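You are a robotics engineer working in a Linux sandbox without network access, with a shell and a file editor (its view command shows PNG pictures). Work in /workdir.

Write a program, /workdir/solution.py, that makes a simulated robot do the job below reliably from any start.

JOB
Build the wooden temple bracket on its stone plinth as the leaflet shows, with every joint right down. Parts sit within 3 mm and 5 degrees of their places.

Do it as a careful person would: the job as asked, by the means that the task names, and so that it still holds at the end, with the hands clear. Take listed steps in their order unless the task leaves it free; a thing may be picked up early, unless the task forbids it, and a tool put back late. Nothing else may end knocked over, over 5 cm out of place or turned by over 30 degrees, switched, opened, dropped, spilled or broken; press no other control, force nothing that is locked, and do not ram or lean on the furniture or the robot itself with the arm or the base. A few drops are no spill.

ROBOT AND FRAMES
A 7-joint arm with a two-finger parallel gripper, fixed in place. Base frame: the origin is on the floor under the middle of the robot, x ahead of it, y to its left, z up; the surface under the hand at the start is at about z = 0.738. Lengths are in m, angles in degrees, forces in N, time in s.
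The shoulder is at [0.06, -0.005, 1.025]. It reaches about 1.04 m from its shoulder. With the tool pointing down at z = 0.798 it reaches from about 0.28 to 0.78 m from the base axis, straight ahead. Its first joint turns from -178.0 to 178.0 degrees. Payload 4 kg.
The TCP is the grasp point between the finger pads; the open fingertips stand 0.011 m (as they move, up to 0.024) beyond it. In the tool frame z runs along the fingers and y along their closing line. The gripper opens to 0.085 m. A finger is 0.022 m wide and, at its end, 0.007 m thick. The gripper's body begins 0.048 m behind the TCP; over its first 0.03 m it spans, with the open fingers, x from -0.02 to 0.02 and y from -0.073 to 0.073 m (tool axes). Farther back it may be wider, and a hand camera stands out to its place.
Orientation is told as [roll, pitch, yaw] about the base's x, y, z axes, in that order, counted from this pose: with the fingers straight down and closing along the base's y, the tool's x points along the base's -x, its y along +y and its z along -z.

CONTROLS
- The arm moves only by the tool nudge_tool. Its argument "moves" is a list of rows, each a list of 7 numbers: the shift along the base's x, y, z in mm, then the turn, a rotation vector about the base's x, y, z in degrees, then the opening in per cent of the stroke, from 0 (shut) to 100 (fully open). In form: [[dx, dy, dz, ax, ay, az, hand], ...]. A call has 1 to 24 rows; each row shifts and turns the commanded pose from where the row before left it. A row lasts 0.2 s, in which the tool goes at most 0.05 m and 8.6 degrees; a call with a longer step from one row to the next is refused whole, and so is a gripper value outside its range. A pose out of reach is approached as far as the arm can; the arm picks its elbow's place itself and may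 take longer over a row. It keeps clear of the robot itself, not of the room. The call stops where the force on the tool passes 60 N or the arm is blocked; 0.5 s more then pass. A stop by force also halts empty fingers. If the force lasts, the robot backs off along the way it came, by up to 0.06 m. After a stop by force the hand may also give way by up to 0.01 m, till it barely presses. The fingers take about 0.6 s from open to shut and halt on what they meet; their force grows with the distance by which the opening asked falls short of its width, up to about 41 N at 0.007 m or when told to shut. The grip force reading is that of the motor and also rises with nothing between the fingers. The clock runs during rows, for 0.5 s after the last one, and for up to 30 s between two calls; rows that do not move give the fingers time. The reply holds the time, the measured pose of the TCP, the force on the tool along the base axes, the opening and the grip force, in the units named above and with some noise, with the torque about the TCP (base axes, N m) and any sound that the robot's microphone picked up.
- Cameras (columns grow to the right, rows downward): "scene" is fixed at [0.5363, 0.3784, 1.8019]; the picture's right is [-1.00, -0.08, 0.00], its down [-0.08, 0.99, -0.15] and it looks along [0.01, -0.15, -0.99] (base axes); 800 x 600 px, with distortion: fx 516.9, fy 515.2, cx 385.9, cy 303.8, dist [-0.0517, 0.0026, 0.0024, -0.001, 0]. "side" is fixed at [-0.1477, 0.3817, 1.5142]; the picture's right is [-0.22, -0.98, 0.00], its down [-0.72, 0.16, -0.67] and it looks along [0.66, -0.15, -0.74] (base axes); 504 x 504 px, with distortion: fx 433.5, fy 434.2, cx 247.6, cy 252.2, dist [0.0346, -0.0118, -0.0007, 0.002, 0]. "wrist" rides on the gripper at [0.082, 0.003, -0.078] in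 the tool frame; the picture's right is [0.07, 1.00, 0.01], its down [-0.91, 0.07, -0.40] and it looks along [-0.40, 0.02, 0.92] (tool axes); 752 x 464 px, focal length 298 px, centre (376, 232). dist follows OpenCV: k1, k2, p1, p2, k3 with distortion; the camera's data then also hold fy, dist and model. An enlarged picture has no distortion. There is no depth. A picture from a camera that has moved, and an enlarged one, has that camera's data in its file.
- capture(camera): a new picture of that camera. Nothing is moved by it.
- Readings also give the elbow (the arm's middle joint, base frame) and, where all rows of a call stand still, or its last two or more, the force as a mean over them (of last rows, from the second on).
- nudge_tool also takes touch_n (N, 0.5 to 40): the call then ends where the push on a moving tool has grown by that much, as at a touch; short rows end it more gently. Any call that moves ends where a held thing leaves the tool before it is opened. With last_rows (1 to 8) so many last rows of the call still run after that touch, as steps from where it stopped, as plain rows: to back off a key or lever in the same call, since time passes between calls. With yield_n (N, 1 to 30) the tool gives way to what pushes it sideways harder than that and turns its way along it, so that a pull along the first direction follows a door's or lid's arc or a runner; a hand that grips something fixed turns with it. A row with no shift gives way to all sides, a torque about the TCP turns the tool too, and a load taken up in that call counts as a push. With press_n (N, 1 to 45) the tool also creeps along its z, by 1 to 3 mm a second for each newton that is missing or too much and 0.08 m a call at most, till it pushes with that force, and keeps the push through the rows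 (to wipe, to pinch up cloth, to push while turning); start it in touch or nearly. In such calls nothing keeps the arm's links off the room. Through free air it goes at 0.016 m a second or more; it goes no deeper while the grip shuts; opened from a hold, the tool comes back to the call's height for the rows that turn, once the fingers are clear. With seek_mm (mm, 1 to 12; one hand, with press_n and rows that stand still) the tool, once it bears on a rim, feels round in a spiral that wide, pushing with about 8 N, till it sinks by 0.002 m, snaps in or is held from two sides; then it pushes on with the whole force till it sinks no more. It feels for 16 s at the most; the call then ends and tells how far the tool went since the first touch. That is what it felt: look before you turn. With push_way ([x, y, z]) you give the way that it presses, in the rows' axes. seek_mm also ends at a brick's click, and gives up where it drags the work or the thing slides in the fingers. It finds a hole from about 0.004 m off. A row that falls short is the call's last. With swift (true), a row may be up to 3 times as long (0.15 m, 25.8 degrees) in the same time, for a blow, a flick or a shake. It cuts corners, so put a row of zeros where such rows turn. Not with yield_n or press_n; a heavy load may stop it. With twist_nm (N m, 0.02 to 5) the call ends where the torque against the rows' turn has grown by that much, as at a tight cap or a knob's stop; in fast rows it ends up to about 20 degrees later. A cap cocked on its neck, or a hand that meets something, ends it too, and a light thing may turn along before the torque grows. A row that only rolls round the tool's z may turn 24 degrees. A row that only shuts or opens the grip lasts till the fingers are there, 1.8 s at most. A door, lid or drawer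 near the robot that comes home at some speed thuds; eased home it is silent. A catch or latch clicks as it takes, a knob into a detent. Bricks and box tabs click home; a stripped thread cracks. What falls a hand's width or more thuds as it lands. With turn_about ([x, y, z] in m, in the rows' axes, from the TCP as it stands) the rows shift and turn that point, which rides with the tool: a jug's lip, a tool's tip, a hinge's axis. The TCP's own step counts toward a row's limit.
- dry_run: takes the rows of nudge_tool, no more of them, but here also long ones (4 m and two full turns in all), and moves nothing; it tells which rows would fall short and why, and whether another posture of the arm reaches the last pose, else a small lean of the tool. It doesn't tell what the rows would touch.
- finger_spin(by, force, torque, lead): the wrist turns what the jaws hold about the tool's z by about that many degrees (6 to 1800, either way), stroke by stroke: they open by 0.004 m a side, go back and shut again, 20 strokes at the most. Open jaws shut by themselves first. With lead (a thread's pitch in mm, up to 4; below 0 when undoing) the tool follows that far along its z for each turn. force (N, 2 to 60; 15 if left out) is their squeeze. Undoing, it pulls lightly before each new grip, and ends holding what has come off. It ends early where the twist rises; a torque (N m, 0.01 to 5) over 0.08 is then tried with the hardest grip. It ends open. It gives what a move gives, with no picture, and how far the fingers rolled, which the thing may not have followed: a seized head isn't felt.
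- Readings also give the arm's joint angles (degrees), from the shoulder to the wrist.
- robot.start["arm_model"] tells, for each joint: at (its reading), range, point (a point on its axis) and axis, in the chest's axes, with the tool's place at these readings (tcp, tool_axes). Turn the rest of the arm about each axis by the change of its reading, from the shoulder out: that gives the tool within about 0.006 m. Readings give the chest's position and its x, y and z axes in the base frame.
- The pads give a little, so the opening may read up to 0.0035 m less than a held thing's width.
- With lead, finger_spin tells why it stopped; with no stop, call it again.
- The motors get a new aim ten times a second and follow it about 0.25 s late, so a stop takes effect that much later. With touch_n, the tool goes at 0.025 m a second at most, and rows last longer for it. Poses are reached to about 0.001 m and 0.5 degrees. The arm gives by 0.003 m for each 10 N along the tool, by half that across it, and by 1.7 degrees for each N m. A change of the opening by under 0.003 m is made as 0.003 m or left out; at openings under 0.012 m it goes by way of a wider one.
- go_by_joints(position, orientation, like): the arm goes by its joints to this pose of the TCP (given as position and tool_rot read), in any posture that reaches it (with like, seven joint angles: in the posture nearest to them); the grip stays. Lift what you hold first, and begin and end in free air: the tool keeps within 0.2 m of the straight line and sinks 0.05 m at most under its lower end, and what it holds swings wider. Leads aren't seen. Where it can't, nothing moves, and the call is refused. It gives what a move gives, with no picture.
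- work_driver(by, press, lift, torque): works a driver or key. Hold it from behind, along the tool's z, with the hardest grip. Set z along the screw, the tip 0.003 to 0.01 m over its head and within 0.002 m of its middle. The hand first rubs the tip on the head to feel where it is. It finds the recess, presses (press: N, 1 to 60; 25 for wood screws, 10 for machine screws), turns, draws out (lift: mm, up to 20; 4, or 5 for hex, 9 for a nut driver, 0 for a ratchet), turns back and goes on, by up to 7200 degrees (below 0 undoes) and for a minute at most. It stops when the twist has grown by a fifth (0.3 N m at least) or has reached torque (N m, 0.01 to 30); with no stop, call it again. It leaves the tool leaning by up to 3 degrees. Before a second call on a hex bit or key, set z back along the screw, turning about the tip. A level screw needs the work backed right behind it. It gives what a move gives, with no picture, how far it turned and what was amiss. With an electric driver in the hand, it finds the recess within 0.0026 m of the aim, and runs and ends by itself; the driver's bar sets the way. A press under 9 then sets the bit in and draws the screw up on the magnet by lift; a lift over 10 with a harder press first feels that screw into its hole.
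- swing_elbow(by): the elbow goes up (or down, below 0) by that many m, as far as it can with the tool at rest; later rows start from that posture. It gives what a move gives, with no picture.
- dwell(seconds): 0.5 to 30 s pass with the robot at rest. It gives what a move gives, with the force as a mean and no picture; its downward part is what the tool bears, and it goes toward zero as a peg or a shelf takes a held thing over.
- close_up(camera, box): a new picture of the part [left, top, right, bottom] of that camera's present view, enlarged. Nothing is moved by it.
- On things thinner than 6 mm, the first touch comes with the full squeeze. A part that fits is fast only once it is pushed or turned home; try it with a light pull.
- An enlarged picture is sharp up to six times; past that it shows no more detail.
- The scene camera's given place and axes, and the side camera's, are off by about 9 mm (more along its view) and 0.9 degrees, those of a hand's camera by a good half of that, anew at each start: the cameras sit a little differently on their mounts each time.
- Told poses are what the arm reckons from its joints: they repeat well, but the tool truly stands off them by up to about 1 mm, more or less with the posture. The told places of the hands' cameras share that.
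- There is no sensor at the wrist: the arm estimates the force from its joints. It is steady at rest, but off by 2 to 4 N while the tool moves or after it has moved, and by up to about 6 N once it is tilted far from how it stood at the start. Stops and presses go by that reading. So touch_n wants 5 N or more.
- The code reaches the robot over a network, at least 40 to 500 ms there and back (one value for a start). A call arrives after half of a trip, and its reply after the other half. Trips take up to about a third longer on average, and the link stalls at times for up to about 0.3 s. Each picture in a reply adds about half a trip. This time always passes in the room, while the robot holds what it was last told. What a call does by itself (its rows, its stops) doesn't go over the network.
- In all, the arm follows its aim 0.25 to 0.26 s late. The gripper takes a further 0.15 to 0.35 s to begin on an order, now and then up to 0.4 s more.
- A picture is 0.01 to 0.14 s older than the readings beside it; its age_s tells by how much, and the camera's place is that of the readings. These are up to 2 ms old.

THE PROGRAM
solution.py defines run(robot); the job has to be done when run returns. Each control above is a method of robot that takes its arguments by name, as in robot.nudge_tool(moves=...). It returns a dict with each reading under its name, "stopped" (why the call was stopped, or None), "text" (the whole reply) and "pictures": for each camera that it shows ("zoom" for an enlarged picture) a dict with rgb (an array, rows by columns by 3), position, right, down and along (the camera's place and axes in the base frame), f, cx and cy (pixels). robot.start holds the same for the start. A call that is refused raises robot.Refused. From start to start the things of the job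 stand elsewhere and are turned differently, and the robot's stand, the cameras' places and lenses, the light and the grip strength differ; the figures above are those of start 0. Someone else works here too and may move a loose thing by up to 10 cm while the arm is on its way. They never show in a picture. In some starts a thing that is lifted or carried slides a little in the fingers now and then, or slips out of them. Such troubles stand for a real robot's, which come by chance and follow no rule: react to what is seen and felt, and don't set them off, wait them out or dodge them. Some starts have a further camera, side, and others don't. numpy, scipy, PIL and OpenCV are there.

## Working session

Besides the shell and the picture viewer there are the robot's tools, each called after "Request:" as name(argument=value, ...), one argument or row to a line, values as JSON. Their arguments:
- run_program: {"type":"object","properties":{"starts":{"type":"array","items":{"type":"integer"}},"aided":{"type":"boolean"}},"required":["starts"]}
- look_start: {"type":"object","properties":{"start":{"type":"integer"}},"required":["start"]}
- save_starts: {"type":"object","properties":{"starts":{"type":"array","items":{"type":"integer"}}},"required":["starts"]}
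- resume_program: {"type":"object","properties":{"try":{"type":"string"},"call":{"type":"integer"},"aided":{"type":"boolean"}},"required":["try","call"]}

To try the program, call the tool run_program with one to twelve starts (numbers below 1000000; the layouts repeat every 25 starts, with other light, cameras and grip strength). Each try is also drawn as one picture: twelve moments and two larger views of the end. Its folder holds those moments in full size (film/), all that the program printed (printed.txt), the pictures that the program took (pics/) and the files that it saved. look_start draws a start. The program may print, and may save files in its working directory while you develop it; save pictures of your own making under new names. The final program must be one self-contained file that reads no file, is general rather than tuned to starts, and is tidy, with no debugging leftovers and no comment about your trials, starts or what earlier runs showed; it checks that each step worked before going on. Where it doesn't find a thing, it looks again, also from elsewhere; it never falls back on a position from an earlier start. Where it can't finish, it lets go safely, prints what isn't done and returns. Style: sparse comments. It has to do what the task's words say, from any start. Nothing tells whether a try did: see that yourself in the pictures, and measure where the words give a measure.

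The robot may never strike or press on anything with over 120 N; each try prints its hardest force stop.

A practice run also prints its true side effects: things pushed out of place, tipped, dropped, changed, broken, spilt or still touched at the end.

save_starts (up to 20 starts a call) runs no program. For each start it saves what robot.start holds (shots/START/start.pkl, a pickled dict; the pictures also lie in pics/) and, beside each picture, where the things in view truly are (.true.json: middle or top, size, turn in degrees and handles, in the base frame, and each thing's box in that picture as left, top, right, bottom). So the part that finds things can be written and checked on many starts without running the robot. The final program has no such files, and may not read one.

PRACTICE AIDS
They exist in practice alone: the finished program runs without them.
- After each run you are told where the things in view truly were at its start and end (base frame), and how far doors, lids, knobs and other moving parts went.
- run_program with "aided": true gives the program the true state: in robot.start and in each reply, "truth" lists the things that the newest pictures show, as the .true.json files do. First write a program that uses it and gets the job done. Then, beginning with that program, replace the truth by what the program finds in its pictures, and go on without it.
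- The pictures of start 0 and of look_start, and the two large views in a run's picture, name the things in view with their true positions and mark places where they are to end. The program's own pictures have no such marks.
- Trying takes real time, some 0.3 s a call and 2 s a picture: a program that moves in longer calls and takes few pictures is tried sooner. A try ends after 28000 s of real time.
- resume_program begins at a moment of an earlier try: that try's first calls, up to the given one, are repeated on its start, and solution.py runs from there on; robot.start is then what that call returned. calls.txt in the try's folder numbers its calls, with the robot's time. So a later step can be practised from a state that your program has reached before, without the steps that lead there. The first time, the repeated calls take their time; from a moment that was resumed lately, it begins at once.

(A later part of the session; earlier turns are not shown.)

```bash
cd /workdir; sed -n 1051,1500p solution.py
```

```text
                found.append(best)
                plan.account_for([best])
    return found


def lumps(views, palette, colour, centre, radius, table, known):
    """Lumps of space, on or near the table or a known part, that have this colour in all views and are new."""
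    step = max(radius / 40, 2.0)
    grid = centre + np.stack(np.meshgrid(*[span(radius, step)] * 3), -1)
    points = grid.reshape(-1, 3)
    votes, coloured = np.zeros(len(points), int), []
    for view in views:
        mask = opened(palette.mask(cv2.GaussianBlur(view.rgb, (0, 0), 1.2), colour).astype(np.uint8), 3)
        unknown = mask & (1 - widened(view.silhouette(known), 5))
        cells = tuple(np.clip(view.project(points) + 1.5, 0, view.size + 1).astype(int).T[::-1])
        votes += np.pad(unknown, 1)[cells]
        coloured.append(np.pad(widened(mask, 3), 1)[cells] > 0)
    filled = (votes >= 2) & (points[:, 2] > table + 2)
    aloft = filled & (points[:, 2] > table + 60)
    filled[aloft] = cKDTree(np.vstack([p.world(p.shape.skin[::5]) for p in known])).query(points[aloft])[0] < 60
    for view, hits in zip(views, coloured):
        doubtful = filled & ~hits
        filled[doubtful] = ~view.shows(points[doubtful], known)
    labels, count = ndimage.label(ndimage.binary_dilation(filled.reshape(grid.shape[:3])))
    found = [points[filled][labels.ravel()[filled] == k] for k in range(1, count + 1)]
    return [lump for lump in found if len(lump) * step ** 3 > 2500]


def upright_in(views, grey, lump, kinds, scale, table, known):
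    """That share of a large lump, if any, which an upright part makes where it touches things of its colour."""
    tree, trials = cKDTree(lump), {}
    for kind, cell in itertools.product(kinds, np.unique(np.round(lump[lump[:, 2] < table + 30, :2] / 18), axis=0)):
        shape, step = SHAPES[kind], 12 if SHAPES[kind].is_bar else 30
        for yaw in range(0, shape.symmetry, step):
            part = laid(kind, scale, turn(yaw * Z), np.r_[18 * cell, table])
            if np.percentile(tree.query(part.world(shape.skin[::20]))[0], 70) < 12:
                trials[part] = search(views, loose(part, 1, 1), [9, 9, 0, 0, 0, step / 2], 2.0, known)
    best = sorted(trials, key=trials.get)[-6:]
    for part in best:
        fit(views, [part], [loose(part, 5, 10)], known, rounds=(1.5, 0.8, 0.4))
        part.quality *= min(1, 0.4 + 0.7 * colour_agreement(views, grey, part, known), part.evidence / 40)
    return [part.world(part.shape.skin) for part in sorted(best, key=lambda part: part.quality)[-1:] if part.quality > 0.3]


def attitudes_for(lump, kind, level):
    """Attitudes to try for a part that makes this lump: those on a level top, or the leaning ones."""
    shape = SHAPES[kind]
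    if shape.is_bar:
        axis = np.linalg.eigh(np.cov(lump.T))[1][:, 2]
        lying = turn(heading(axis) * Z) @ turn(-np.degrees(np.arcsin(axis[2])) * Y)
        return [lying @ turn(roll * X) for roll in np.arange(0, 360, 22.5) if (roll % 90 == 0) == level]
    if level:
        tilts = {0: 180, 90: 30} if kind == "column" else {0: 180, 63: 90, 90: 90, 180: 180}
    else:
        tilts = {22: 45, 45: 30, 68: 22.5, 90: 22.5, 112: 22.5, 135: 30, 158: 45}
    return [turn(yaw * Z) @ turn(tilt * Y) @ turn(spin * Z) for tilt, step in tilts.items()
            for spin in np.arange(0, shape.symmetry, step) for yaw in range(0, 360 if tilt % 180 else shape.symmetry, 30)]


def recognise(views, grey, lump, kinds, scale, table, known):
    """The part that best accounts for a lump, however it lies; None if there is none."""
    results = []
    for level in (True, False):
        trials = {}
        for kind in kinds:
            for attitude in attitudes_for(lump, kind, level):
                part = laid(kind, scale, attitude, np.r_[lump.mean(0)[:2], table])
                part.pose = raised(part.pose, max(lump[:, 2].mean() - part.centre[2] - 3, 0))
                axes, tip = frame(part.centre), 0 if level else 8
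                reach, step = [6, 6, 9, tip, tip, 15], part.radius / (12 if level else 8)
                if part.shape.is_bar:
                    axes, step = frame(part.centre, attitude[:3, :3]), 3.5
                    hidden = np.clip(part.radius - np.ptp(lump @ attitude[:3, 0]) / 2, 0, 40)
                    reach = [14 + hidden, 7, 7, 0, 4, 4]
                trials[part] = search(views, Freedom([part], axes, [1] * 6), reach, step, known)
        for part in sorted(trials, key=trials.get, reverse=True)[:12 if level else 30]:
            fit(views, [part], [loose(part, 5, 10, 5, 8)], known, rounds=(2.5, 1.5, 0.8, 0.4))
            skin = part.world(part.shape.skin)
            sunk = max([table - skin[:, 2].min()] + [-np.percentile(p.shape.distance(p.local(skin)), 10) for p in known])
            part.quality *= min(1, 0.4 + 0.7 * colour_agreement(views, grey, part, known), part.evidence / 40)
            results += [part] * bool(sunk < 3)
        results.sort(key=lambda part: -part.quality)
        if results and results[0].quality > (0.78 if level else 0.65):
            return results[0]
    return None


def stereo_points(first, second, table):
    """Places in space of the marks that two views both show."""
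    pictures = [cv2.cvtColor(v.rgb, cv2.COLOR_RGB2GRAY) for v in (first, second)]
    marks = cv2.goodFeaturesToTrack(pictures[0], 2500, 0.004, 4, blockSize=5).reshape(-1, 2)
    marks = marks[first.shows(first.eye + 300 * first.rays(marks))]
    quad = (first.centre + 60 * np.array([(-1, -1), (1, -1), (1, 1), (-1, 1)])).astype(np.float32)
    points, likeness = np.zeros((len(marks), 3)), np.zeros(len(marks))
    window = (marks[:, None] + box(span(5, 1), span(5, 1), [0])[:, :2]).astype(np.float32)

    def patches(picture, shift):
        values = cv2.remap(picture, window + shift[:, None], None, cv2.INTER_LINEAR).astype(float)
        return unit(values - values.mean(1, keepdims=True))

    for height in (30, 110, 170, 220):
        plane = cv2.getPerspectiveTransform(quad, second.project(first.ground(quad, table + height)).astype(np.float32))
        warped = cv2.warpPerspective(pictures[1], plane, tuple(first.size), flags=cv2.WARP_INVERSE_MAP | 1)
        moved = cv2.calcOpticalFlowPyrLK(pictures[0], warped, marks, None, winSize=(13, 13), maxLevel=2)[0]
        a, b = first.rays(marks), second.rays(cv2.perspectiveTransform(moved[None], plane)[0])
        base, normal = second.eye - first.eye, np.cross(a, b)
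        depth = (np.cross(base, b) * normal).sum(1) / ((normal ** 2).sum(1) + 1e-12)
        meet = np.abs(unit(normal) @ base) < 0.6 * depth / first.f
        score = (patches(pictures[0], 0 * marks) * patches(warped, moved - marks)).sum(1) * meet
        better = score > likeness
        points[better], likeness[better] = (first.eye + depth[:, None] * a)[better], score[better]
    return points[likeness > 0.85]


def find_clutter(views, table):
    """Points on whatever stands on the table, from a row of views."""
    pairs = list(zip(views, views[1:])) + list(zip(views[1:], views))
    points = np.vstack([stereo_points(a, b, table) for a, b in pairs])
    return crowded(points[(np.abs(points[:, 2] - table - 166) < 154) & (np.hypot(*points.T[:2]) < 1150)])


def crowded(points):
    return points[cKDTree(points).query_ball_point(points, 25, return_length=True) >= 6]


@functools.lru_cache(None)
def fingers(opening):
    return Solids(finger_boxes(opening))


@functools.lru_cache(None)
def envelope(kind, scale):
    return Solids([scale * SHAPES[kind].bounds])


class Space:
    """What the hand and its load have to keep clear of."""

    def __init__(self, arm, table, points, clutter):
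        self.arm, self.table = arm, table
        self.points = np.vstack([clutter, points])
        self.doubt = np.zeros(len(self.points))
        self.doubt[:len(clutter)] = np.where(clutter[:, 2] > table + 70, 18, 10)

    def passage(self, solids, pose, margin, ray):
        offsets = self.points - apply(pose, solids.middle)
        share = np.clip(offsets @ ray / (ray @ ray), 0, 1)
        near = np.linalg.norm(offsets - share[:, None] * ray, axis=1) < solids.radius + margin + self.doubt
        if not near.any():
            return 0.0
        points = apply(inverse(pose), self.points[near])
        margins = margin + np.clip(margin / 3, 0, 1) * self.doubt[near, None]
        return solids.crossings(points, -ray @ pose[:3, :3], margins).max()

    def roofed(self, part):
        """Whether some of the tower hangs over a part, or nearly."""
        high = (self.doubt == 0) & (self.points[:, 2] > max(self.table + 75, part.bounds[:, 2].max() + 25))
        return envelope(part.kind, 1.0).crossings(part.local(self.points[high]), -500 * part.pose[2, :3], 7).any()

    def sunk(self, tool, opening, margin, load=None):
        """By how much the hand or its load is nearer to the table than the margin."""
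        bodies = [(fingers(round(opening)), 0), (self.arm.housing, 3)] + [(load, 0)] * bool(load)
        return max(0, *(self.table + margin + more - apply(tool, body.corners)[:, 2].min() for body, more in bodies))

    def blocked(self, tool, opening, margin, load=None, ray=500 * Z):
        """How far the hand must go along the ray till nothing more is in its way; 0 where all is free."""
        bodies = [(fingers(round(opening)), tool, margin), (self.arm.housing, tool, margin + 3)]
        if load is not None:
            bodies.append((envelope(load.kind, load.scale), tool @ load.pose, 1.5 * margin - 6))
        if posture := self.arm.posture(tool):
            wrist = self.arm.wrist(tool)
            bodies.append((self.arm.forearm, frame(wrist) @ turn_between(Z, posture[0] - wrist), margin))
        share = max(self.passage(*body, ray) for body in bodies)
        return max(self.sunk(tool, opening, margin), share * np.linalg.norm(ray))

    def route(self, start, goal, opening, load):
        """Poses up to the goal that pass over all that is on the way, no higher than need be."""
        shift = goal[:3, 3] - start[:3, 3]
        for swing in sorted(wrap(heading(goal[:, 1]) - heading(start[:, 1])) + span(360, 360), key=abs)[:2]:
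            rest = turn_of(inverse(turn(swing * Z) @ start) @ goal)
            n = 1 + int(max(np.linalg.norm(shift) / 24, np.hypot(swing, np.linalg.norm(rest)) / 7.5))
            line = [frame(start[:3, 3] + t * shift, (turn(t * swing * Z) @ start @ turn(t * rest))[:3, :3])
                    for t in np.linspace(0, 1, 2 * n + 1)]
            margins = np.minimum(11, 1 + 4 * (n - np.abs(span(n, 1))))
            lifts, slope = np.zeros(len(line)), np.linspace(0, shift[2], len(line))
            for _ in range(6):
                poses = [self.arm.leaned(raised(pose, lift), 70) for pose, lift in zip(line, lifts)]
                if any(pose is None for pose in poses):
                    break
                if np.abs(np.diff([self.arm.posture(pose)[1] for pose in poses])).max() > 90:
                    break
                more = np.array([max(self.blocked(p, opening, m, load), self.sunk(p, opening, 3.5 * m - 3, load))
                                 for p, m in zip(poses, margins)])
                if more.max() < 1:
                    return poses[::2] + [goal]
                heights = slope + np.maximum(lifts, ndimage.maximum_filter1d((lifts + more + 2) * (more > 0), 5))
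                lifts = np.minimum(np.maximum.accumulate(heights), np.maximum.accumulate(heights[::-1])[::-1]) - slope
        raise Trouble("no free way for the hand")

    def workable(self, tool, rise, lean=0):
        """The lean that the arm needs to work at a pose and to rise from it; None if it can't."""
        poses = [self.arm.leaned(tool, lean), self.arm.leaned(raised(tool, rise), 1.5 * lean)]
        if any(pose is None or abs(self.arm.posture(pose)[1]) > 172 for pose in poses):
            return None
        return np.linalg.norm(turn_of(poses[1] @ inverse(tool)))

    def room(self, tool, width, load, ray):
        """The widest of a few gaps that the fingers can keep to a part here; None if there's no room."""
        for gap, margin in ((7, 3), (4.5, 2.5), (3, 1.5), (1.8, 0.5)):
            if not self.blocked(tool, width + 2 * gap, margin, load, ray):
                return gap
        return None


NIP = 8.5
GRIP_DEPTHS = {"column": (24,), "large cross block": (22,), "small cross block": (16,), "grooved block": (15, 11),
               "short blue arm": (10,), "short green arm": (10,), "long blue arm": (13, 9),
               "long green arm": (13, 9), "blue beam": (10, 7), "green beam": (13, 10, 7)}


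class Grasp:
    def __init__(self, part, tool, width, depth, cost):
        self.part, self.hold = part, inverse(tool) @ part.pose
        self.width, self.depth, self.cost = width, depth, cost
        self.gap, self.way = None, Z

    @property
    def tool(self):
        return self.part.pose @ inverse(self.hold)

    def backed(self, distance):
        return frame(distance * self.way) @ self.tool

    def attitudes(self):
        """Attitudes in which the part can be set down from this grasp, the most upright first."""
        now, is_bar = frame(axes=self.part.pose[:3, :3]), self.part.shape.is_bar
        closing, along = self.hold[1:3, :3]
        level = unit(np.cross(closing, Z))
        ups = [Z, -Z, level, -level] if abs(closing[2]) < 0.5 else [X, -X, Y, -Y]
        found = [turn_between(apply(now, up), Z) @ now for up in ups
                 if up @ along < -0.38 and not (is_bar and abs(up[0]) > 0.5)]
        # A bar that is only nipped can be tipped half over on its edge, and pushed the rest of the way.
        if is_bar and self.depth == NIP and abs(along[0]) < 0.1:
            found += [a for a in (found[0] @ turn(40 * X), found[0] @ turn(-40 * X)) if tilt_of(a) < tilt_of(found[0])]
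        return sorted(found, key=tilt_of)


def grasps(part):
    """Ways to take a part by two of its sides, each with a cost for how far it is from the handiest."""
    axes = part.pose[:3, :3].T
    closings = [sign * axis for axis in axes for sign in (1, -1)]
    if part.kind == "column":
        level = unit(np.cross(axes[2], Z) + 1e-3 * axes[0])
        closings = [apply(turn(a * axes[2]), level) for a in range(0, 360, 30 if abs(axes[2, 2]) > 0.9 else 180)]
    for closing in closings:
        if abs(closing[2]) > 0.6:
            continue
        down = unit(closing * closing[2] - Z)
        square = frame(part.world(part.shape.body.middle), np.c_[np.cross(closing, down), closing, down])
        length, width, height = np.ptp(apply(inverse(square), part.world(part.shape.body.corners)), axis=0)
        if width > 62:
            continue
        # Off the middle, the fingers miss an arm's notch and the camera sees a beam's end.
        offsets = {0: 0.0, -7: 3.0, 7: 3.0} if "block" in part.kind else {0: 0.0}
        if "arm" in part.kind:
            offsets = {-27: 0.0, 27: 0.4} | ({-42: 0.7, 42: 0.9, -60: 2.0, 60: 2.0} if length > 150 else {})
        elif "beam" in part.kind:
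            offsets = {30: 0.0, 42: 0.4, 0: 0.8, -30: 0.6, -44: 0.8, 55: 1.2, -56: 1.4}
        depths = [depth * part.scale for depth in GRIP_DEPTHS[part.kind]]
        if tilt_of(part.pose) > 45:
            depths = [12, NIP] if part.shape.is_bar else [height / 2 + 14, height / 2 + 9, height / 2 + 4]
        for (offset, cost), pitch, (shallow, depth) in itertools.product(
                offsets.items(), (15, 0, 30, -15, 45, -30, -38, 53, 60, 66), enumerate(depths)):
            depth = min(depth, height - 3.5)
            sine, cosine = np.sin(np.radians(abs(pitch))), np.cos(np.radians(pitch))
            pad = (offset * part.scale, 0, depth - height / 2 - 11 * sine - 6 * cosine)
            tool = square @ frame(pad) @ turn(pitch * Y) @ frame((6 - fingertip(width)) * Z)
            yield Grasp(part, tool, width, depth, cost + ((pitch - 8) / 25) ** 2 + shallow * (1 + 2 * sine))


def cheapest(candidates, judge):
    """The candidate with the least whole cost; judge gives its further cost and a result, or None."""
    best = np.inf, None, None
    for candidate in sorted(candidates, key=lambda c: c.cost):
        if candidate.cost >= best[0] - 0.25:
            break
        verdict = judge(candidate)
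        if verdict and candidate.cost + verdict[0] < best[0]:
            best = candidate.cost + verdict[0], candidate, verdict[1]
    return best


class Seat:
    """A part's place over the plinth, whose plaque faces -y. It sinks in by entry, and its joints guide it for bite."""

    def __init__(self, step, kind, x, y, z, yaw, entry):
        self.step, self.kind, self.entry = step, kind, entry
        self.model = Part(kind, frame((x, y, z)) @ turn(yaw * Z), 1.0)
        self.central = not (x or y)
        self.bite = entry / 2 if "green" in kind else entry
        self.part, self.joints, self.tries = None, {}, 0


def leaflet():
    def ring(radius, yaw):
        return [(radius * x, radius * y, yaw + 90 * abs(y)) for x, y in ((1, 0), (-1, 0), (0, 1), (0, -1))]

    middle, across = [(0, 0, 0)], [(0, 0, 90)]
    steps = [("plinth", 0, 0, middle), ("column", BOSS, 14, middle), ("large cross block", 86, 10, middle),
             ("short blue arm", 104, 12, middle), ("short green arm", 104, 24, across),
             ("small cross block", 128, 6, middle), ("grooved block", 128, 6, ring(INNER, 0)),
             ("long blue arm", 140, 8, middle), ("long green arm", 140, 24, across),
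             ("grooved block", 164, 6, ring(OUTER, 90)),
             ("blue beam", 176, 8, ring(OUTER, 90)[2:]), ("green beam", 176, 20, ring(OUTER, 90)[:2])]
    seats = [Seat(number, kind, x, y, z, yaw, entry)
             for number, (kind, z, entry, places) in enumerate(steps, 1) for x, y, yaw in places]
    for lower, upper in itertools.combinations(seats, 2):
        skin = upper.model.world(upper.model.shape.skin)
        touching = skin[lower.model.shape.distance(lower.model.local(skin)) < 0.05]
        if len(touching) > 3:
            upper.joints[lower] = np.array([touching.min(0), touching.max(0)])
    return seats


OUTSKIRTS = 170.0


class Site:
    """What is known of the table, the loose parts and the tower."""

    def __init__(self, arm):
        self.arm, self.seats = arm, leaflet()
        self.loose, self.held, self.clutter = [], None, np.zeros((0, 3))
        self.table, self.scale, self.area = 738.0, 1.0, None
        self.hints, self.shunned, self.refuted, self.searched, self.palette = [], [], [], [], None
        self.doubt, self.rearranged, self.searching, self.truings = False, True, False, 0
        scene = arm.first["scene"]
        self.bearing = heading(scene.ground(scene.centre, self.table) - arm.shoulder)
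        self.table_points = fan(np.r_[arm.shoulder[:2], self.table], self.bearing + span(26, 2), range(440, 700, 15))

    @property
    def plinth(self):
        return self.seats[0].part

    @property
    def tower(self):
        return [seat.part for seat in self.seats if seat.part]

    @property
    def parts(self):
        return self.tower + self.loose

    def missing(self):
        needed = collections.Counter(seat.kind for seat in self.seats if not seat.part)
        return needed - collections.Counter(part.kind for part in self.loose + [self.held] if part)

    def nominal(self, seat):
        pose = seat.model.pose
        return Part(seat.kind, self.plinth.pose @ frame(self.scale * pose[:3, 3], pose[:3, :3]), self.scale)

    def target(self, seat):
        """Where a part must go to meet the parts below as they really sit, as square as their play allows."""
        part = self.nominal(seat)
        points = self.plinth.world([patch.mean(0) for patch in seat.joints.values()])
        motions = [lower.part.pose @ inverse(self.nominal(lower).pose) for lower in seat.joints]
        shifts = np.array([apply(motion, point) - point for motion, point in zip(motions, points)])
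        levers = (points - points.mean(0)) * (1, 1, 0)
        if np.abs(levers).max() > 20:
            yaw = np.degrees(np.cross(levers, shifts)[:, 2].sum() / (levers ** 2).sum())
            play = 0.0 if "beam" in seat.kind else 0.3
        else:
            yaw, play = np.mean([turn_of(motion)[2] for motion in motions]), 2.0
        yaw -= np.clip(yaw, -play, play)
        shift, along = shifts.mean(0), part.pose[:3, 0]
        if seat.kind == "blue beam":
            shift += along * (along @ (self.shift_of(seat.step - 1) - shift))
        return part.at(frame(shift) @ about(points.mean(0), turn(yaw * Z)) @ part.pose)

    def shift_of(self, step):
        """How far the parts of a step sit off their nominal places."""
        shifts = [seat.part.centre - self.nominal(seat).centre for seat in self.seats if seat.step == step and seat.part]
        return np.mean(shifts or [0 * Z], axis=0)

    def space(self, without=None, also=()):
        clutter = self.clutter
        # A part that is unaccounted for may lie anywhere on the tower.
        if self.searching:
            ghosts = [self.nominal(seat) for seat in self.seats if seat.part or seat.tries]
            clutter = np.vstack([clutter] + [part.world(part.shape.skin[::8]) + 30 * Z for part in ghosts])
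        points = [part.world(part.shape.skin) for part in self.parts + list(also) if part is not without]
        points = np.vstack([np.zeros((0, 3))] + points)
        if without:
            points = points[~without.holds(points)]
        return Space(self.arm, self.table, points, clutter)

    def buried(self, part):
        """Whether another part lies on this one or close over it."""
        return any(cover(part, other) > cover(other, part) for other in self.parts)

    def beyond(self, points):
        """How far places lie outside the area over which the parts were spread."""
        return np.maximum((points[..., :2] @ self.area[:, :2].T + self.area[:, 2]).max(-1), 0)

    def is_aloft(self, part):
        return part.centre[2] > self.table + 75

    def is_ready(self, part):
        return tilt_of(part.pose) < 3 and part.pose[2, 3] < self.table + 3

    def overhead(self, tool):
        """A pose high over the table, on the tool's side, with the wrist in the middle of its range."""
        azimuth = self.bearing + np.clip(heading(tool[:3, 3] - self.arm.shoulder) - self.bearing, -50, 50)
        return pointing(fan(np.r_[self.arm.shoulder[:2], self.table + 330], [azimuth], [450])[0], azimuth + 180, 20)

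    def travel(self, goal, opening=None):
        arm = self.arm
        if arm.strained:
            self.unwind(self.overhead(arm.aim))
        widest = arm.opening if opening is None else max(arm.opening, opening)
        route = functools.partial(self.space().route, opening=widest, load=self.held)
        try:
            poses = route(arm.aim, goal)
        except Trouble:
            here, there = self.overhead(arm.aim), self.overhead(goal)
            poses = route(there, goal)
            try:
                poses = route(arm.aim, here) + route(here, there) + poses
            except Trouble:
                self.unwind(there)
        opens = opening is not None and opening > arm.opening + 1
        if opens and not arm.follow([poses.pop(0)]) or not arm.follow(poses, opening, rest=2):
            raise Trouble("the hand was stopped on its way")
        if arm.sags():
            arm.raise_elbow()

    def lookout(self, azimuth):
        """A pose high over the table's near side from which the hand's camera looks across it."""
        azimuth += self.bearing
        out = apply(turn(azimuth * Z), X)
        place = np.r_[self.arm.shoulder[:2], self.table + 300] + 450 * out
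        return about(place, turn(30 * np.cross(out, Z))) @ pointing(place, azimuth - 90, 12)

    def unwind(self, goal):
        """Brings the arm from any posture to a high pose; it goes by its joints only when well clear of all."""
        arm = self.arm
        for _ in range(5):
            if arm.strained:
                arm.follow([arm.aim @ turn(np.sign(arm.joints[6]) * 10 * Z)])
                arm.raise_elbow()
            above = self.overhead(arm.aim)[:3, 3]
```

```bash
cd /workdir; sed -n 1501,1930p solution.py
```

```text
            if arm.pose[2, 3] > above[2] - (10 if self.held else 75):
                return arm.jump(goal)
            high = arm.leaned(frame(above) @ turn_between(arm.aim[:3, 2], -Z) @ frame(axes=arm.aim[:3, :3]), 45)
            poses = [raised(arm.aim, above[2] - arm.aim[2, 3])]
            with contextlib.suppress(Trouble):
                poses = poses if high is None else self.space().route(arm.aim, high, arm.opening, self.held)
            arm.follow(poses)
        raise Trouble("the arm is at the end of a joint")

    def vantage(self, target, side, distance, slant):
        """A free pose from which the hand's camera sees the target from that side, or None."""
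        eye = target + distance * apply(turn(side * Z) @ turn(slant * Y), Z)
        space = self.space()
        for twist, off in itertools.product((0, 25, -25, 180, 90, -90), (20, 33, 8)):
            tool = turn((side + 180) * Z) @ DOWN @ turn(-slant * Y) @ turn(twist * Z) @ turn(off * Y)
            tool = frame(eye - apply(tool, self.arm.camera[:3, 3])) @ tool
            over_table = abs(heading(tool[:3, 3] - self.arm.shoulder) - self.bearing) < 68
            if over_table and space.workable(tool, 0) is not None and not space.blocked(tool, STROKE, 18):
                return tool
        return None

    def view_from(self, target, side, distance, slant):
        tool = self.vantage(target, side, distance, slant)
        if tool is None:
            return []
        self.travel(tool, STROKE)
        return [self.arm.picture("wrist")]

    def survey(self):
        arm, sweep = self.arm, []
        self.seats[0].part, self.loose = None, []
        self.unwind(self.lookout(-50))
        for azimuth in range(-50, 51, 10):
            arm.follow([self.lookout(azimuth)], STROKE, rest=2)
            sweep.append(arm.picture("wrist"))
        self.seats[0].part = find_plinth(sweep, self.table_points)
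        if not self.plinth:
            raise Trouble("the plinth is not to be seen")
        self.clutter = find_clutter(sweep, self.table)
        views = sweep + self.circle_plinth()
        self.calibrate_on_plinth(views)
        self.clutter = find_clutter(sweep, self.table)
        self.aim_scene_camera()
        self.look_round()
        self.calibrate_on_parts(views)
        self.find_front(views)
        self.clear_clutter(self.parts)
        area = ConvexHull([part.centre[:2] for part in self.parts]).equations
        self.palette = Palette(views, self.parts, self.table_points)
        for part in [part for part in self.loose if not self.bears_out(views, part, self.parts)]:
            self.lose(part)
        self.area = area
        self.find_missing()

    def clear_clutter(self, parts):
        for part in parts:
            self.clutter = self.clutter[(np.abs(part.local(self.clutter)) > part.shape.high + (14, 14, 45)).any(1)]
        self.clutter = crowded(self.clutter)

    def circle_plinth(self):
        centre, views = self.plinth.centre, []
        back = heading(self.arm.shoulder - centre)
        for side, distance, slant in ((-25, 290, 15), (-45, 220, 35), (-100, 230, 30), (-150, 300, 0),
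                                      (-190, 220, 15), (-250, 230, 30), (-290, 300, 20), (-325, 220, 35)):
            views += self.view_from(centre, back + side, distance, slant)
        return views

    def calibrate_on_plinth(self, views):
        plinth, used = self.plinth, []
        for view in views:
            found = plinths_in(view, grey_of(view, self.table_points), plinth.pose[:3, 3], 45)
            if seen := max(found, key=lambda part: part.quality, default=None):
                view.drift = plinth.centre - view.eye - (seen.centre - view.eye) * plinth.scale / seen.scale
                used.append(view)
        freedoms = [loose(plinth, 15, 3, 15), ScaleFreedom([plinth], 0.05),
                    MountFreedom(self.arm.mounts["wrist"], [5, 5, 7, 0.6, 0.6, 0.6])]
        fit(used, [plinth], freedoms + [DriftFreedom([view], 0.3) for view in used], rounds=(2.5, 1.5, 0.8, 0.4))
        if len(used) < 6 or views[-1] not in used or np.abs([view.drift for view in used]).max() > 3:
            raise Trouble("the views of the plinth don't agree")
        self.table, self.scale = plinth.pose[2, 3], plinth.scale

    def aim_scene_camera(self):
        self.travel(self.lookout(-45))
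        view, foot = self.arm.picture("scene"), self.plinth.pose[:3, 3]
        if seen := list(tenons_in(view, grey_of(view, self.table_points), foot, 80)):
            aim_camera(view, np.array([min(seen, key=lambda other: np.linalg.norm(other - foot))]), foot[None])

    def calibrate_on_parts(self, views):
        seen = {part: part.centre for part in self.parts}
        search(views, Freedom(self.loose, self.plinth.pose, [1] * 6), [30, 30, 0, 0, 0, 1.5], 3)
        for part in self.loose:
            settle(views, part, self.parts, 9)
        parts = [self.plinth] + [part for part in self.loose if part.quality > 0.55]
        freedoms = [Freedom(self.parts, np.eye(4), [0, 0, 3, 0, 0, 0]), ScaleFreedom(self.loose, 0.02),
                    ScaleFreedom([self.plinth], 0.02), MountFreedom(self.arm.mounts["wrist"], [3, 3, 3, 0.4, 0.4, 0.4])]
        freedoms += [loose(part, 3, 3) for part in parts] + [DriftFreedom([view], 0.15) for view in views]
        fit(views, parts, freedoms, self.parts, rounds=(1.2, 0.6, 0.4))
        self.table, self.scale = self.plinth.pose[2, 3], parts[-1].scale * 1.0025
        for part in self.parts:
            part.scale = self.scale
        aim_camera(self.arm.first["scene"], np.array([seen[p] for p in parts]), np.array([p.centre for p in parts]))

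    def find_front(self, views):
        """Turns the plinth's frame so that the plaque faces its -y."""
        plinth = self.plinth
        for side, slant in [(None, 0)] + list(itertools.product(range(4), (40, 30))):
            if side is not None:
                views = self.view_from(plinth.centre, heading(plinth.pose[:, 0]) + 90 * side - 90, 260, slant)
            shares = np.nan_to_num(plaque_shares(plinth, views, self.table_points, self.loose))
            if shares.max() > 0.6:
                plinth.pose = plinth.pose @ turn(90 * shares.argmax() * Z)
                return
        raise Trouble("the plinth's plaque is not to be seen")

    def lose(self, part):
        self.loose.remove(part)
        self.hints.append(part.centre)

    def views_of(self, centre, radius):
        """Three pictures of a place, from sides that lie far apart and have it in sight."""
        back, options, chosen, views = heading(self.arm.shoulder - centre) + 11 * len(self.refuted) % 30, [], [], []
        marks = centre + box(span(radius / 3, radius / 6), span(radius / 3, radius / 6), [0])
        for side, slant in itertools.product(range(-180, 180, 30), (15, 33, 48)):
            for extra in (0, 60, 130):
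                if (tool := self.vantage(centre, back + side, 165 + 0.7 * radius + extra, slant)) is not None:
                    view = self.arm.preview("wrist", tool)
                    way = unit(view.eye - centre)
                    merit = view.shows(marks, self.tower).mean() - extra / 500 - abs(slant - 33) / 70
                    merit -= min((unit(self.clutter - centre) @ way > 0.96).sum() / 10, 1)
                    options.append((merit, way, side, tool))
                    break
        for _ in range(min(3, len(options))):
            chosen.append(max(options, key=lambda o: o[0] + 1.5 * min([0.8] + [np.linalg.norm(o[1] - c[1]) for c in chosen])))
        for *_, tool in sorted(chosen, key=lambda option: option[2]):
            with contextlib.suppress(Trouble):
                self.travel(tool, STROKE)
                views.append(self.arm.look(fan(centre, range(0, 360, 30), [radius])))
        return views

    def bears_out(self, views, part, others):
        """Whether some views show a part that was fitted to them; from afar its colour tells more than its edges."""
        return part.quality > (0.27 if colour_agreement(views, self.palette.grey, part, others) > 0.8 else 0.55)

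    def check_loose(self, views, centre, radius):
        for part in [part for part in self.loose if np.linalg.norm(part.centre - centre) < radius]:
            twin, others = part.at(part.pose), [p for p in self.parts if p is not part]
            settle(views, twin, others, 4)
            moved = mismatch(twin, part) > 2
            if twin.evidence > 30 and (moved and twin.quality < 0.55 or not self.bears_out(views, twin, others)):
                self.lose(part)
            elif twin.evidence > 30 and moved:
                part.pose = twin.pose

    def refit(self, part, views):
        twin = part.at(part.pose)
        fit(views, [twin], [loose(twin, 2, 2, 2, 2)], [p for p in self.parts if p is not part])
        return twin

    def sits(self, part, views, least=0.6):
        """Whether a part of the tower is there and right down."""
        twin = self.refit(part, views)
        lifts = (twin.bounds - part.bounds)[:, 2]
        return twin.evidence < 20 or twin.quality > least and lifts.mean() < 2 and lifts.max() < 3.5

    def fit_tower(self, views, twins, freedoms, others, rounds=(1.0, 0.4)):
        """Fits stand-ins for the parts in some seats, each free within the play of its joints."""
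        ties = [Tie(twins[upper], twins[lower], upper.model.local(patch), lower.model.local(patch))
                for upper in twins for lower, patch in upper.joints.items() if lower in twins]
        plays = [loose(twin, 1, 1.5) for seat, twin in twins.items() if seat.joints]
        fit(views, list(twins.values()), freedoms + plays, others, rounds, ties)

    def follow_plinth(self, views):
        """Finds the plinth, and what stands on it, again if it has been pushed or moved."""
        def tried(motion):
            twins = {seat: seat.part.at(motion @ seat.part.pose) for seat in self.seats if seat.part}
            whole = Freedom(twins.values(), frame(twins[base].centre), [3, 3, 0, 0, 0, 2])
            return search(views, whole, [12, 12, 0, 0, 0, 6], 2.5), twins, whole

        base = self.seats[0]
        score, twins, whole = tried(np.eye(4))
        if score < 0.25:
            motions = [frame(shift) @ about(self.plinth.centre, turn(yaw * Z))
                       for shift in box(span(96, 24), span(96, 24), [0]) for yaw in span(36, 12)]
            _, twins, whole = max(map(tried, motions), key=lambda result: result[0])
        drifts = [DriftFreedom([view], 0.5) for view in views]
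        self.fit_tower(views, twins, [whole] + drifts, self.loose, (2, 1, 0.4))
        moved = mismatch(twins[base], self.plinth) > 2.5
        if not moved or twins[base].quality > 0.45:
            back = (self.plinth.centre - twins[base].centre) * (not moved)
            for seat, twin in list(twins.items())[0 if moved else 1:]:
                seat.part.pose = frame(back) @ twin.pose
            for drift in drifts:
                drift.advance(back)
        return twins

    def check_tower(self):
        """Strikes those parts off the tower, from the top down, that no longer sit in their places."""
        def sound(seat):
            if self.buried(seat.part) and seat.kind != "blue beam":
                return seat.central or twins[seat].quality > 0.3 or twins[seat].evidence < 20
            return self.sits(seat.part, views, 0.33 if self.missing() else seat.part.shape.fair_match)

        top = max(part.bounds[:, 2].max() for part in self.tower)
        views = self.views_of(np.r_[self.plinth.centre[:2], 0.2 * self.table + 0.8 * top], 145)
        if not views:
            raise Trouble("the hand can't get to see the tower")
        twins, self.doubt = self.follow_plinth(views), False
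        for part in list(filter(self.is_aloft, self.loose)):
            self.relocate(part, views)
        for seat in self.seats[:0:-1]:
            if seat.part and not sound(seat):
                self.unseat(seat, views)
        self.count_in()
        return views

    def unseat(self, seat, views):
        """Makes a seated part, and all that rest on it, count as loose."""
        for upper in self.seats:
            if upper.part and seat in upper.joints:
                self.unseat(upper, views)
        self.loose.append(seat.part)
        seat.part = None
        self.relocate(self.loose[-1], views)

    def count_in(self):
        """Makes the loose parts that sit right down in their places count as seated."""
        for seat, part in itertools.product(self.seats, list(self.loose)):
            if not seat.part and seat.kind == part.kind and all(lower.part for lower in seat.joints):
                offsets = part.bounds - part.at(nearest(alike(self.target(seat)), part.pose)).bounds
                if np.linalg.norm(offsets.mean(0) * (1, 1, 1.4)) < 2.8 and (np.abs(offsets) < (7, 7, 3)).all():
                    seat.part = part.at(raised(levelled(part.pose), -offsets[:, 2].mean()))
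                    self.loose.remove(part)

    def relocate(self, part, views):
        """Looks for a part on the tower near its last known place."""
        self.lose(part)
        reach = [7, 4, 7, 10, 9, 3] if part.shape.is_bar else [4, 4, 7, 12, 12, 8]
        search(views, Freedom([part], frame(part.centre, part.pose[:3, :3]), [1] * 6), reach, 2.0, self.parts)
        twin = self.refit(part, views)
        if twin.quality > 0.7:
            self.loose.append(twin)

    def wanted(self, colour):
        return [kind for kind in self.missing() if SHAPES[kind].colour == colour]

    def strays(self, views, colour, centre, radius):
        """Lumps that could be a missing part of this colour, the likeliest first."""
        def refusals(lump):
            return sum(np.linalg.norm(lump.mean(0) - place) < 25 for place in self.refuted)

        def excess(lump):
            size = np.linalg.norm(lump.std(0)) * 3 ** 0.5
            return min((np.log(size / SHAPES[kind].radius) for kind in kinds), key=abs)

        def oddness(lump):
            on_clutter = np.median(cKDTree(self.clutter).query(lump)[0]) < 15
            distance = np.linalg.norm(lump.mean(0) - centre) + self.beyond(lump.mean(0))
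            return distance + 150 * (abs(excess(lump)) + on_clutter + refusals(lump))

        kinds = self.wanted(colour)
        found = kinds and lumps(views, self.palette, colour, centre, radius, self.table, self.parts)
        for lump in [lump for lump in found if excess(lump) > 0.2]:
            near = np.linalg.norm((lump - centre)[:, :2], axis=1) < 100 + max(SHAPES[kind].radius for kind in kinds)
            found += upright_in(views, self.palette.grey, lump[near], kinds, self.scale, self.table, self.parts)
        return sorted((lump for lump in found if refusals(lump) < 3 and excess(lump) < 1.2
                       and self.beyond(lump.mean(0)) < OUTSKIRTS), key=oddness)

    def take_in(self, part):
        """Adds a part to the loose ones, laid square on the table where it very nearly is so."""
        up = part.pose[:3, np.abs(part.pose[2, :3]).argmax()]
        attitude = turn_between(up * np.sign(up[2]), Z) @ frame(axes=part.pose[:3, :3])
        square = laid(part.kind, self.scale, attitude, np.r_[part.centre[:2], self.table])
        self.rearranged = True
        self.loose.append(square if mismatch(part, square) < 1.8 else part)
        if self.is_ready(self.loose[-1]):
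            self.clear_clutter([part])
        self.count_in()

    def examine(self, point):
        """Looks round a place for the parts that are missing."""
        centre = np.r_[point[:2], self.table + 40]
        views = self.views_of(centre, 200)
        self.check_loose(views, centre, 220)
        if np.linalg.norm(centre - self.plinth.centre) < 220:
            views += self.check_tower()
        for colour in HUES:
            for lump in self.strays(views, colour, centre, 220)[:3]:
                if self.wanted(colour):
                    radius = max(SHAPES[kind].radius for kind in self.wanted(colour)) + 30
                    self.examine_closely(colour, lump.mean(0), radius)

    def examine_closely(self, colour, centre, radius):
        views = self.views_of(centre, radius)
        while found := self.strays(views, colour, centre, radius + 10):
            kinds = self.wanted(colour)
            part = recognise(views, self.palette.grey, found[0], kinds, self.scale, self.table, self.parts)
            if not part:
                break
            self.take_in(part)
        if self.wanted(colour):
            self.refuted.append(centre)

    def find_missing(self):
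        visited, self.searching = [], True
        for wide in (False, True):
            if wide and self.missing():
                self.hints = self.likely_places()[:4] + [self.plinth.centre]
            while self.hints and self.missing():
                point = self.hints.pop(0)
                if all(np.linalg.norm((point - other)[:2]) > 45 for other in visited):
                    visited.append(point)
                    self.examine(point)
        self.hints, self.searching, self.searched = [], False, self.searched + visited if self.missing() else []

    def look_round(self):
        """Plans of the table from above, with the arm to one side and, if parts are missing, to the other."""
        side, plans = np.copysign(45, heading(self.arm.pose[:3, 3] - self.arm.shoulder) - self.bearing), []
        for azimuth in (side, -side):
            if self.missing():
                self.travel(self.lookout(azimuth), STROKE)
                plans.append(self.look_from_above())
        return plans

    def likely_places(self):
        """Where to look for missing parts: at new patches of their colour, at old ones, then all over the table."""
        def cost(place, oldness):
            visits = sum(np.linalg.norm((place - other)[:2]) < 60 for other in self.searched)
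            return np.linalg.norm(place - self.plinth.centre) + 3 * self.beyond(place) + 500 * (oldness + visits)

        first = self.plan(self.arm.first["scene"])
        places = [(plan.place(patch.mean(0)), first.masks[colour][tuple(patch.T[::-1])].mean())
                  for plan in self.look_round() for colour in filter(self.wanted, HUES) for patch in plan.patches(colour)]
        places += [(place, 1.3) for place in fan(np.r_[self.arm.shoulder[:2], self.table],
                                                 self.bearing + span(40, 20), (500, 720))]
        return [place for place, _ in sorted(places, key=lambda option: cost(*option)) if self.beyond(place) < OUTSKIRTS]

    def plan(self, view):
        return Plan(view, grey_of(view, self.table_points), self.plinth.pose[:3, 3] + 14 * Z, 620, self.parts, self.clutter)

    def look_from_above(self):
        whole, tiles = self.arm.picture("scene"), {}
        size = whole.size // 4

        def close_views(points):
            pixels = whole.project(points)
            low, high = np.clip([(pixels.min(0) - 4) // size, (pixels.max(0) + 4) // size], 0, 3)
            cells = list(itertools.product(*(range(int(a), int(b) + 1) for a, b in zip(low, high))))
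            for cell in cells:
                if cell not in tiles:
                    tiles[cell] = self.arm.picture("scene", np.r_[size * cell, size * cell + size])
            return [tiles[cell] for cell in cells]

        plan = self.plan(whole)
        if self.area is None:
            found = identify(plan, close_views, self.missing(), self.scale, self.table, self.parts)
            for part in sorted(found, key=lambda p: -p.quality):
                if part.kind in self.missing():
                    self.loose.append(part)
        return plan


HOVER, DRAW, SLACK = 24.0, 130.0, 2.2
PATIENCE = 28


def sweep(tool):
    """The shift by which a hand that has tipped a bar on its edge pushes it over."""
    return -38 * unit(tool[:3, 2] * (1, 1, 0)) * (abs(tool[2, 1]) > 0.4)


def circling(bite):
    """Rows of shifts along, outward and up, and a turn, by which a part circles a little while the chamfers meet."""
    yield 0, 0, bite + 1, 0
    for k, share in enumerate(np.linspace(0.08, 1, 15)):
        yield *fan((bite + 0.5 - 4.5 * share) * Z, [90 * k], [0.9 * min(1, 5 * share, 3 - 3 * share)])[0], 0


def weaving(bite):
    """Such rows for a green beam. The blue beams tip sooner than slide, so the laps must be felt for:
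    the notches rub on the blue stubs till they straddle them, slide inward, and swing till each lap falls in."""
    way = [(0, 7, 2 * bite + 2, 0)]
    way += [(along, 7 + 1.5 * (-1) ** k, 2 * bite + max(0.5 - 1.5 * k, -4), 0)
            for k, along in enumerate((0, 0, 0, 0, 1.4, 0, -1.4, 0))]
    way += [(0, 4, bite + 1, 0), (0, 0.5, bite - 1.5, 0)]
    way += [(0, 0, 0.7 * bite * (1 - k / 8), (1.8 - 0.15 * k) * (-1) ** k) for k in range(9)]
    return [row for a, b in zip(way, way[1:]) for row in (a, np.add(a, b) / 2)] + way[-1:]


class Builder(Site):
    def placing(self, space, held, width, seat, margin, most, like=None):
        """The least cost of seating a part that is held so, with that much lean at most, and the part's pose for it."""
        options, poses = [], alike(self.nominal(seat))
        for pose in poses if like is None else [nearest(poses, like)]:
            tool = pose @ inverse(held)
            lean = space.workable(tool, seat.entry + 4, most) if tool[2, 2] < -0.65 else None
            if lean is not None and not space.blocked(tool := self.arm.leaned(tool, most), width + 7, margin):
                options.append((0.6 * lean + (abs(self.arm.posture(tool)[1]) / 300) ** 2, pose))
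        return min(options, key=lambda option: option[0], default=None)

    def picking(self, space, grasp):
        """The further cost of taking a part so, or None if the hand can't. From under the eaves it draws it out."""
        tool, load = grasp.tool, grasp.part.at(grasp.hold)
        if space.sunk(tool, grasp.width + 4, 0.5) or space.workable(tool, grasp.depth + HOVER) is None:
            return None
        cost = 3 * sum(np.abs(apply(tool - other, box([0], (0, 50), (0, -50)))).max() < 20 for other in self.shunned)
        grasp.way, grasp.gap = Z, space.room(tool, grasp.width, load, 500 * Z)
        if grasp.gap and not space.roofed(grasp.part):
            return cost + 8 / grasp.gap ** 2
        grasp.way = -tool[:3, 2]
        out = grasp.backed(DRAW)
        if (grasp.way[2] > 0.97 or space.workable(out, 30) is None
                or space.blocked(out, grasp.width + 14, 3, load) or space.roofed(load.at(out @ load.pose))):
            return None
        grasp.gap = space.room(tool, grasp.width, load, DRAW * grasp.way)
        return grasp.gap and cost + 3 + 8 / grasp.gap ** 2

    def plan_direct(self, part, seat, instead=None, also=()):
        space, later = self.space(instead or part), self.space(instead or part, also)

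        def judge(grasp):
            cost = self.in_sight(grasp) and self.picking(later, grasp)
            placing = cost and self.placing(space, grasp.hold, grasp.width, seat, 1.2, 10)
            return placing and (cost + placing[0], placing[1])

        return cheapest([grasp for grasp in grasps(part) if grasp.hold[2, 2] < -0.65], judge)

    def in_sight(self, grasp):
        """Whether the camera sees an end, peg or notch of a bar that is held so, even after a slide."""
        shape, view = grasp.part.shape, self.arm.preview("wrist", np.eye(4))
        marks = shape.points[shape.sharp & (np.abs(shape.ways[:, 1]) > 0.9) & (shape.points[:, 2] > shape.body.high[2] - 1)]
```

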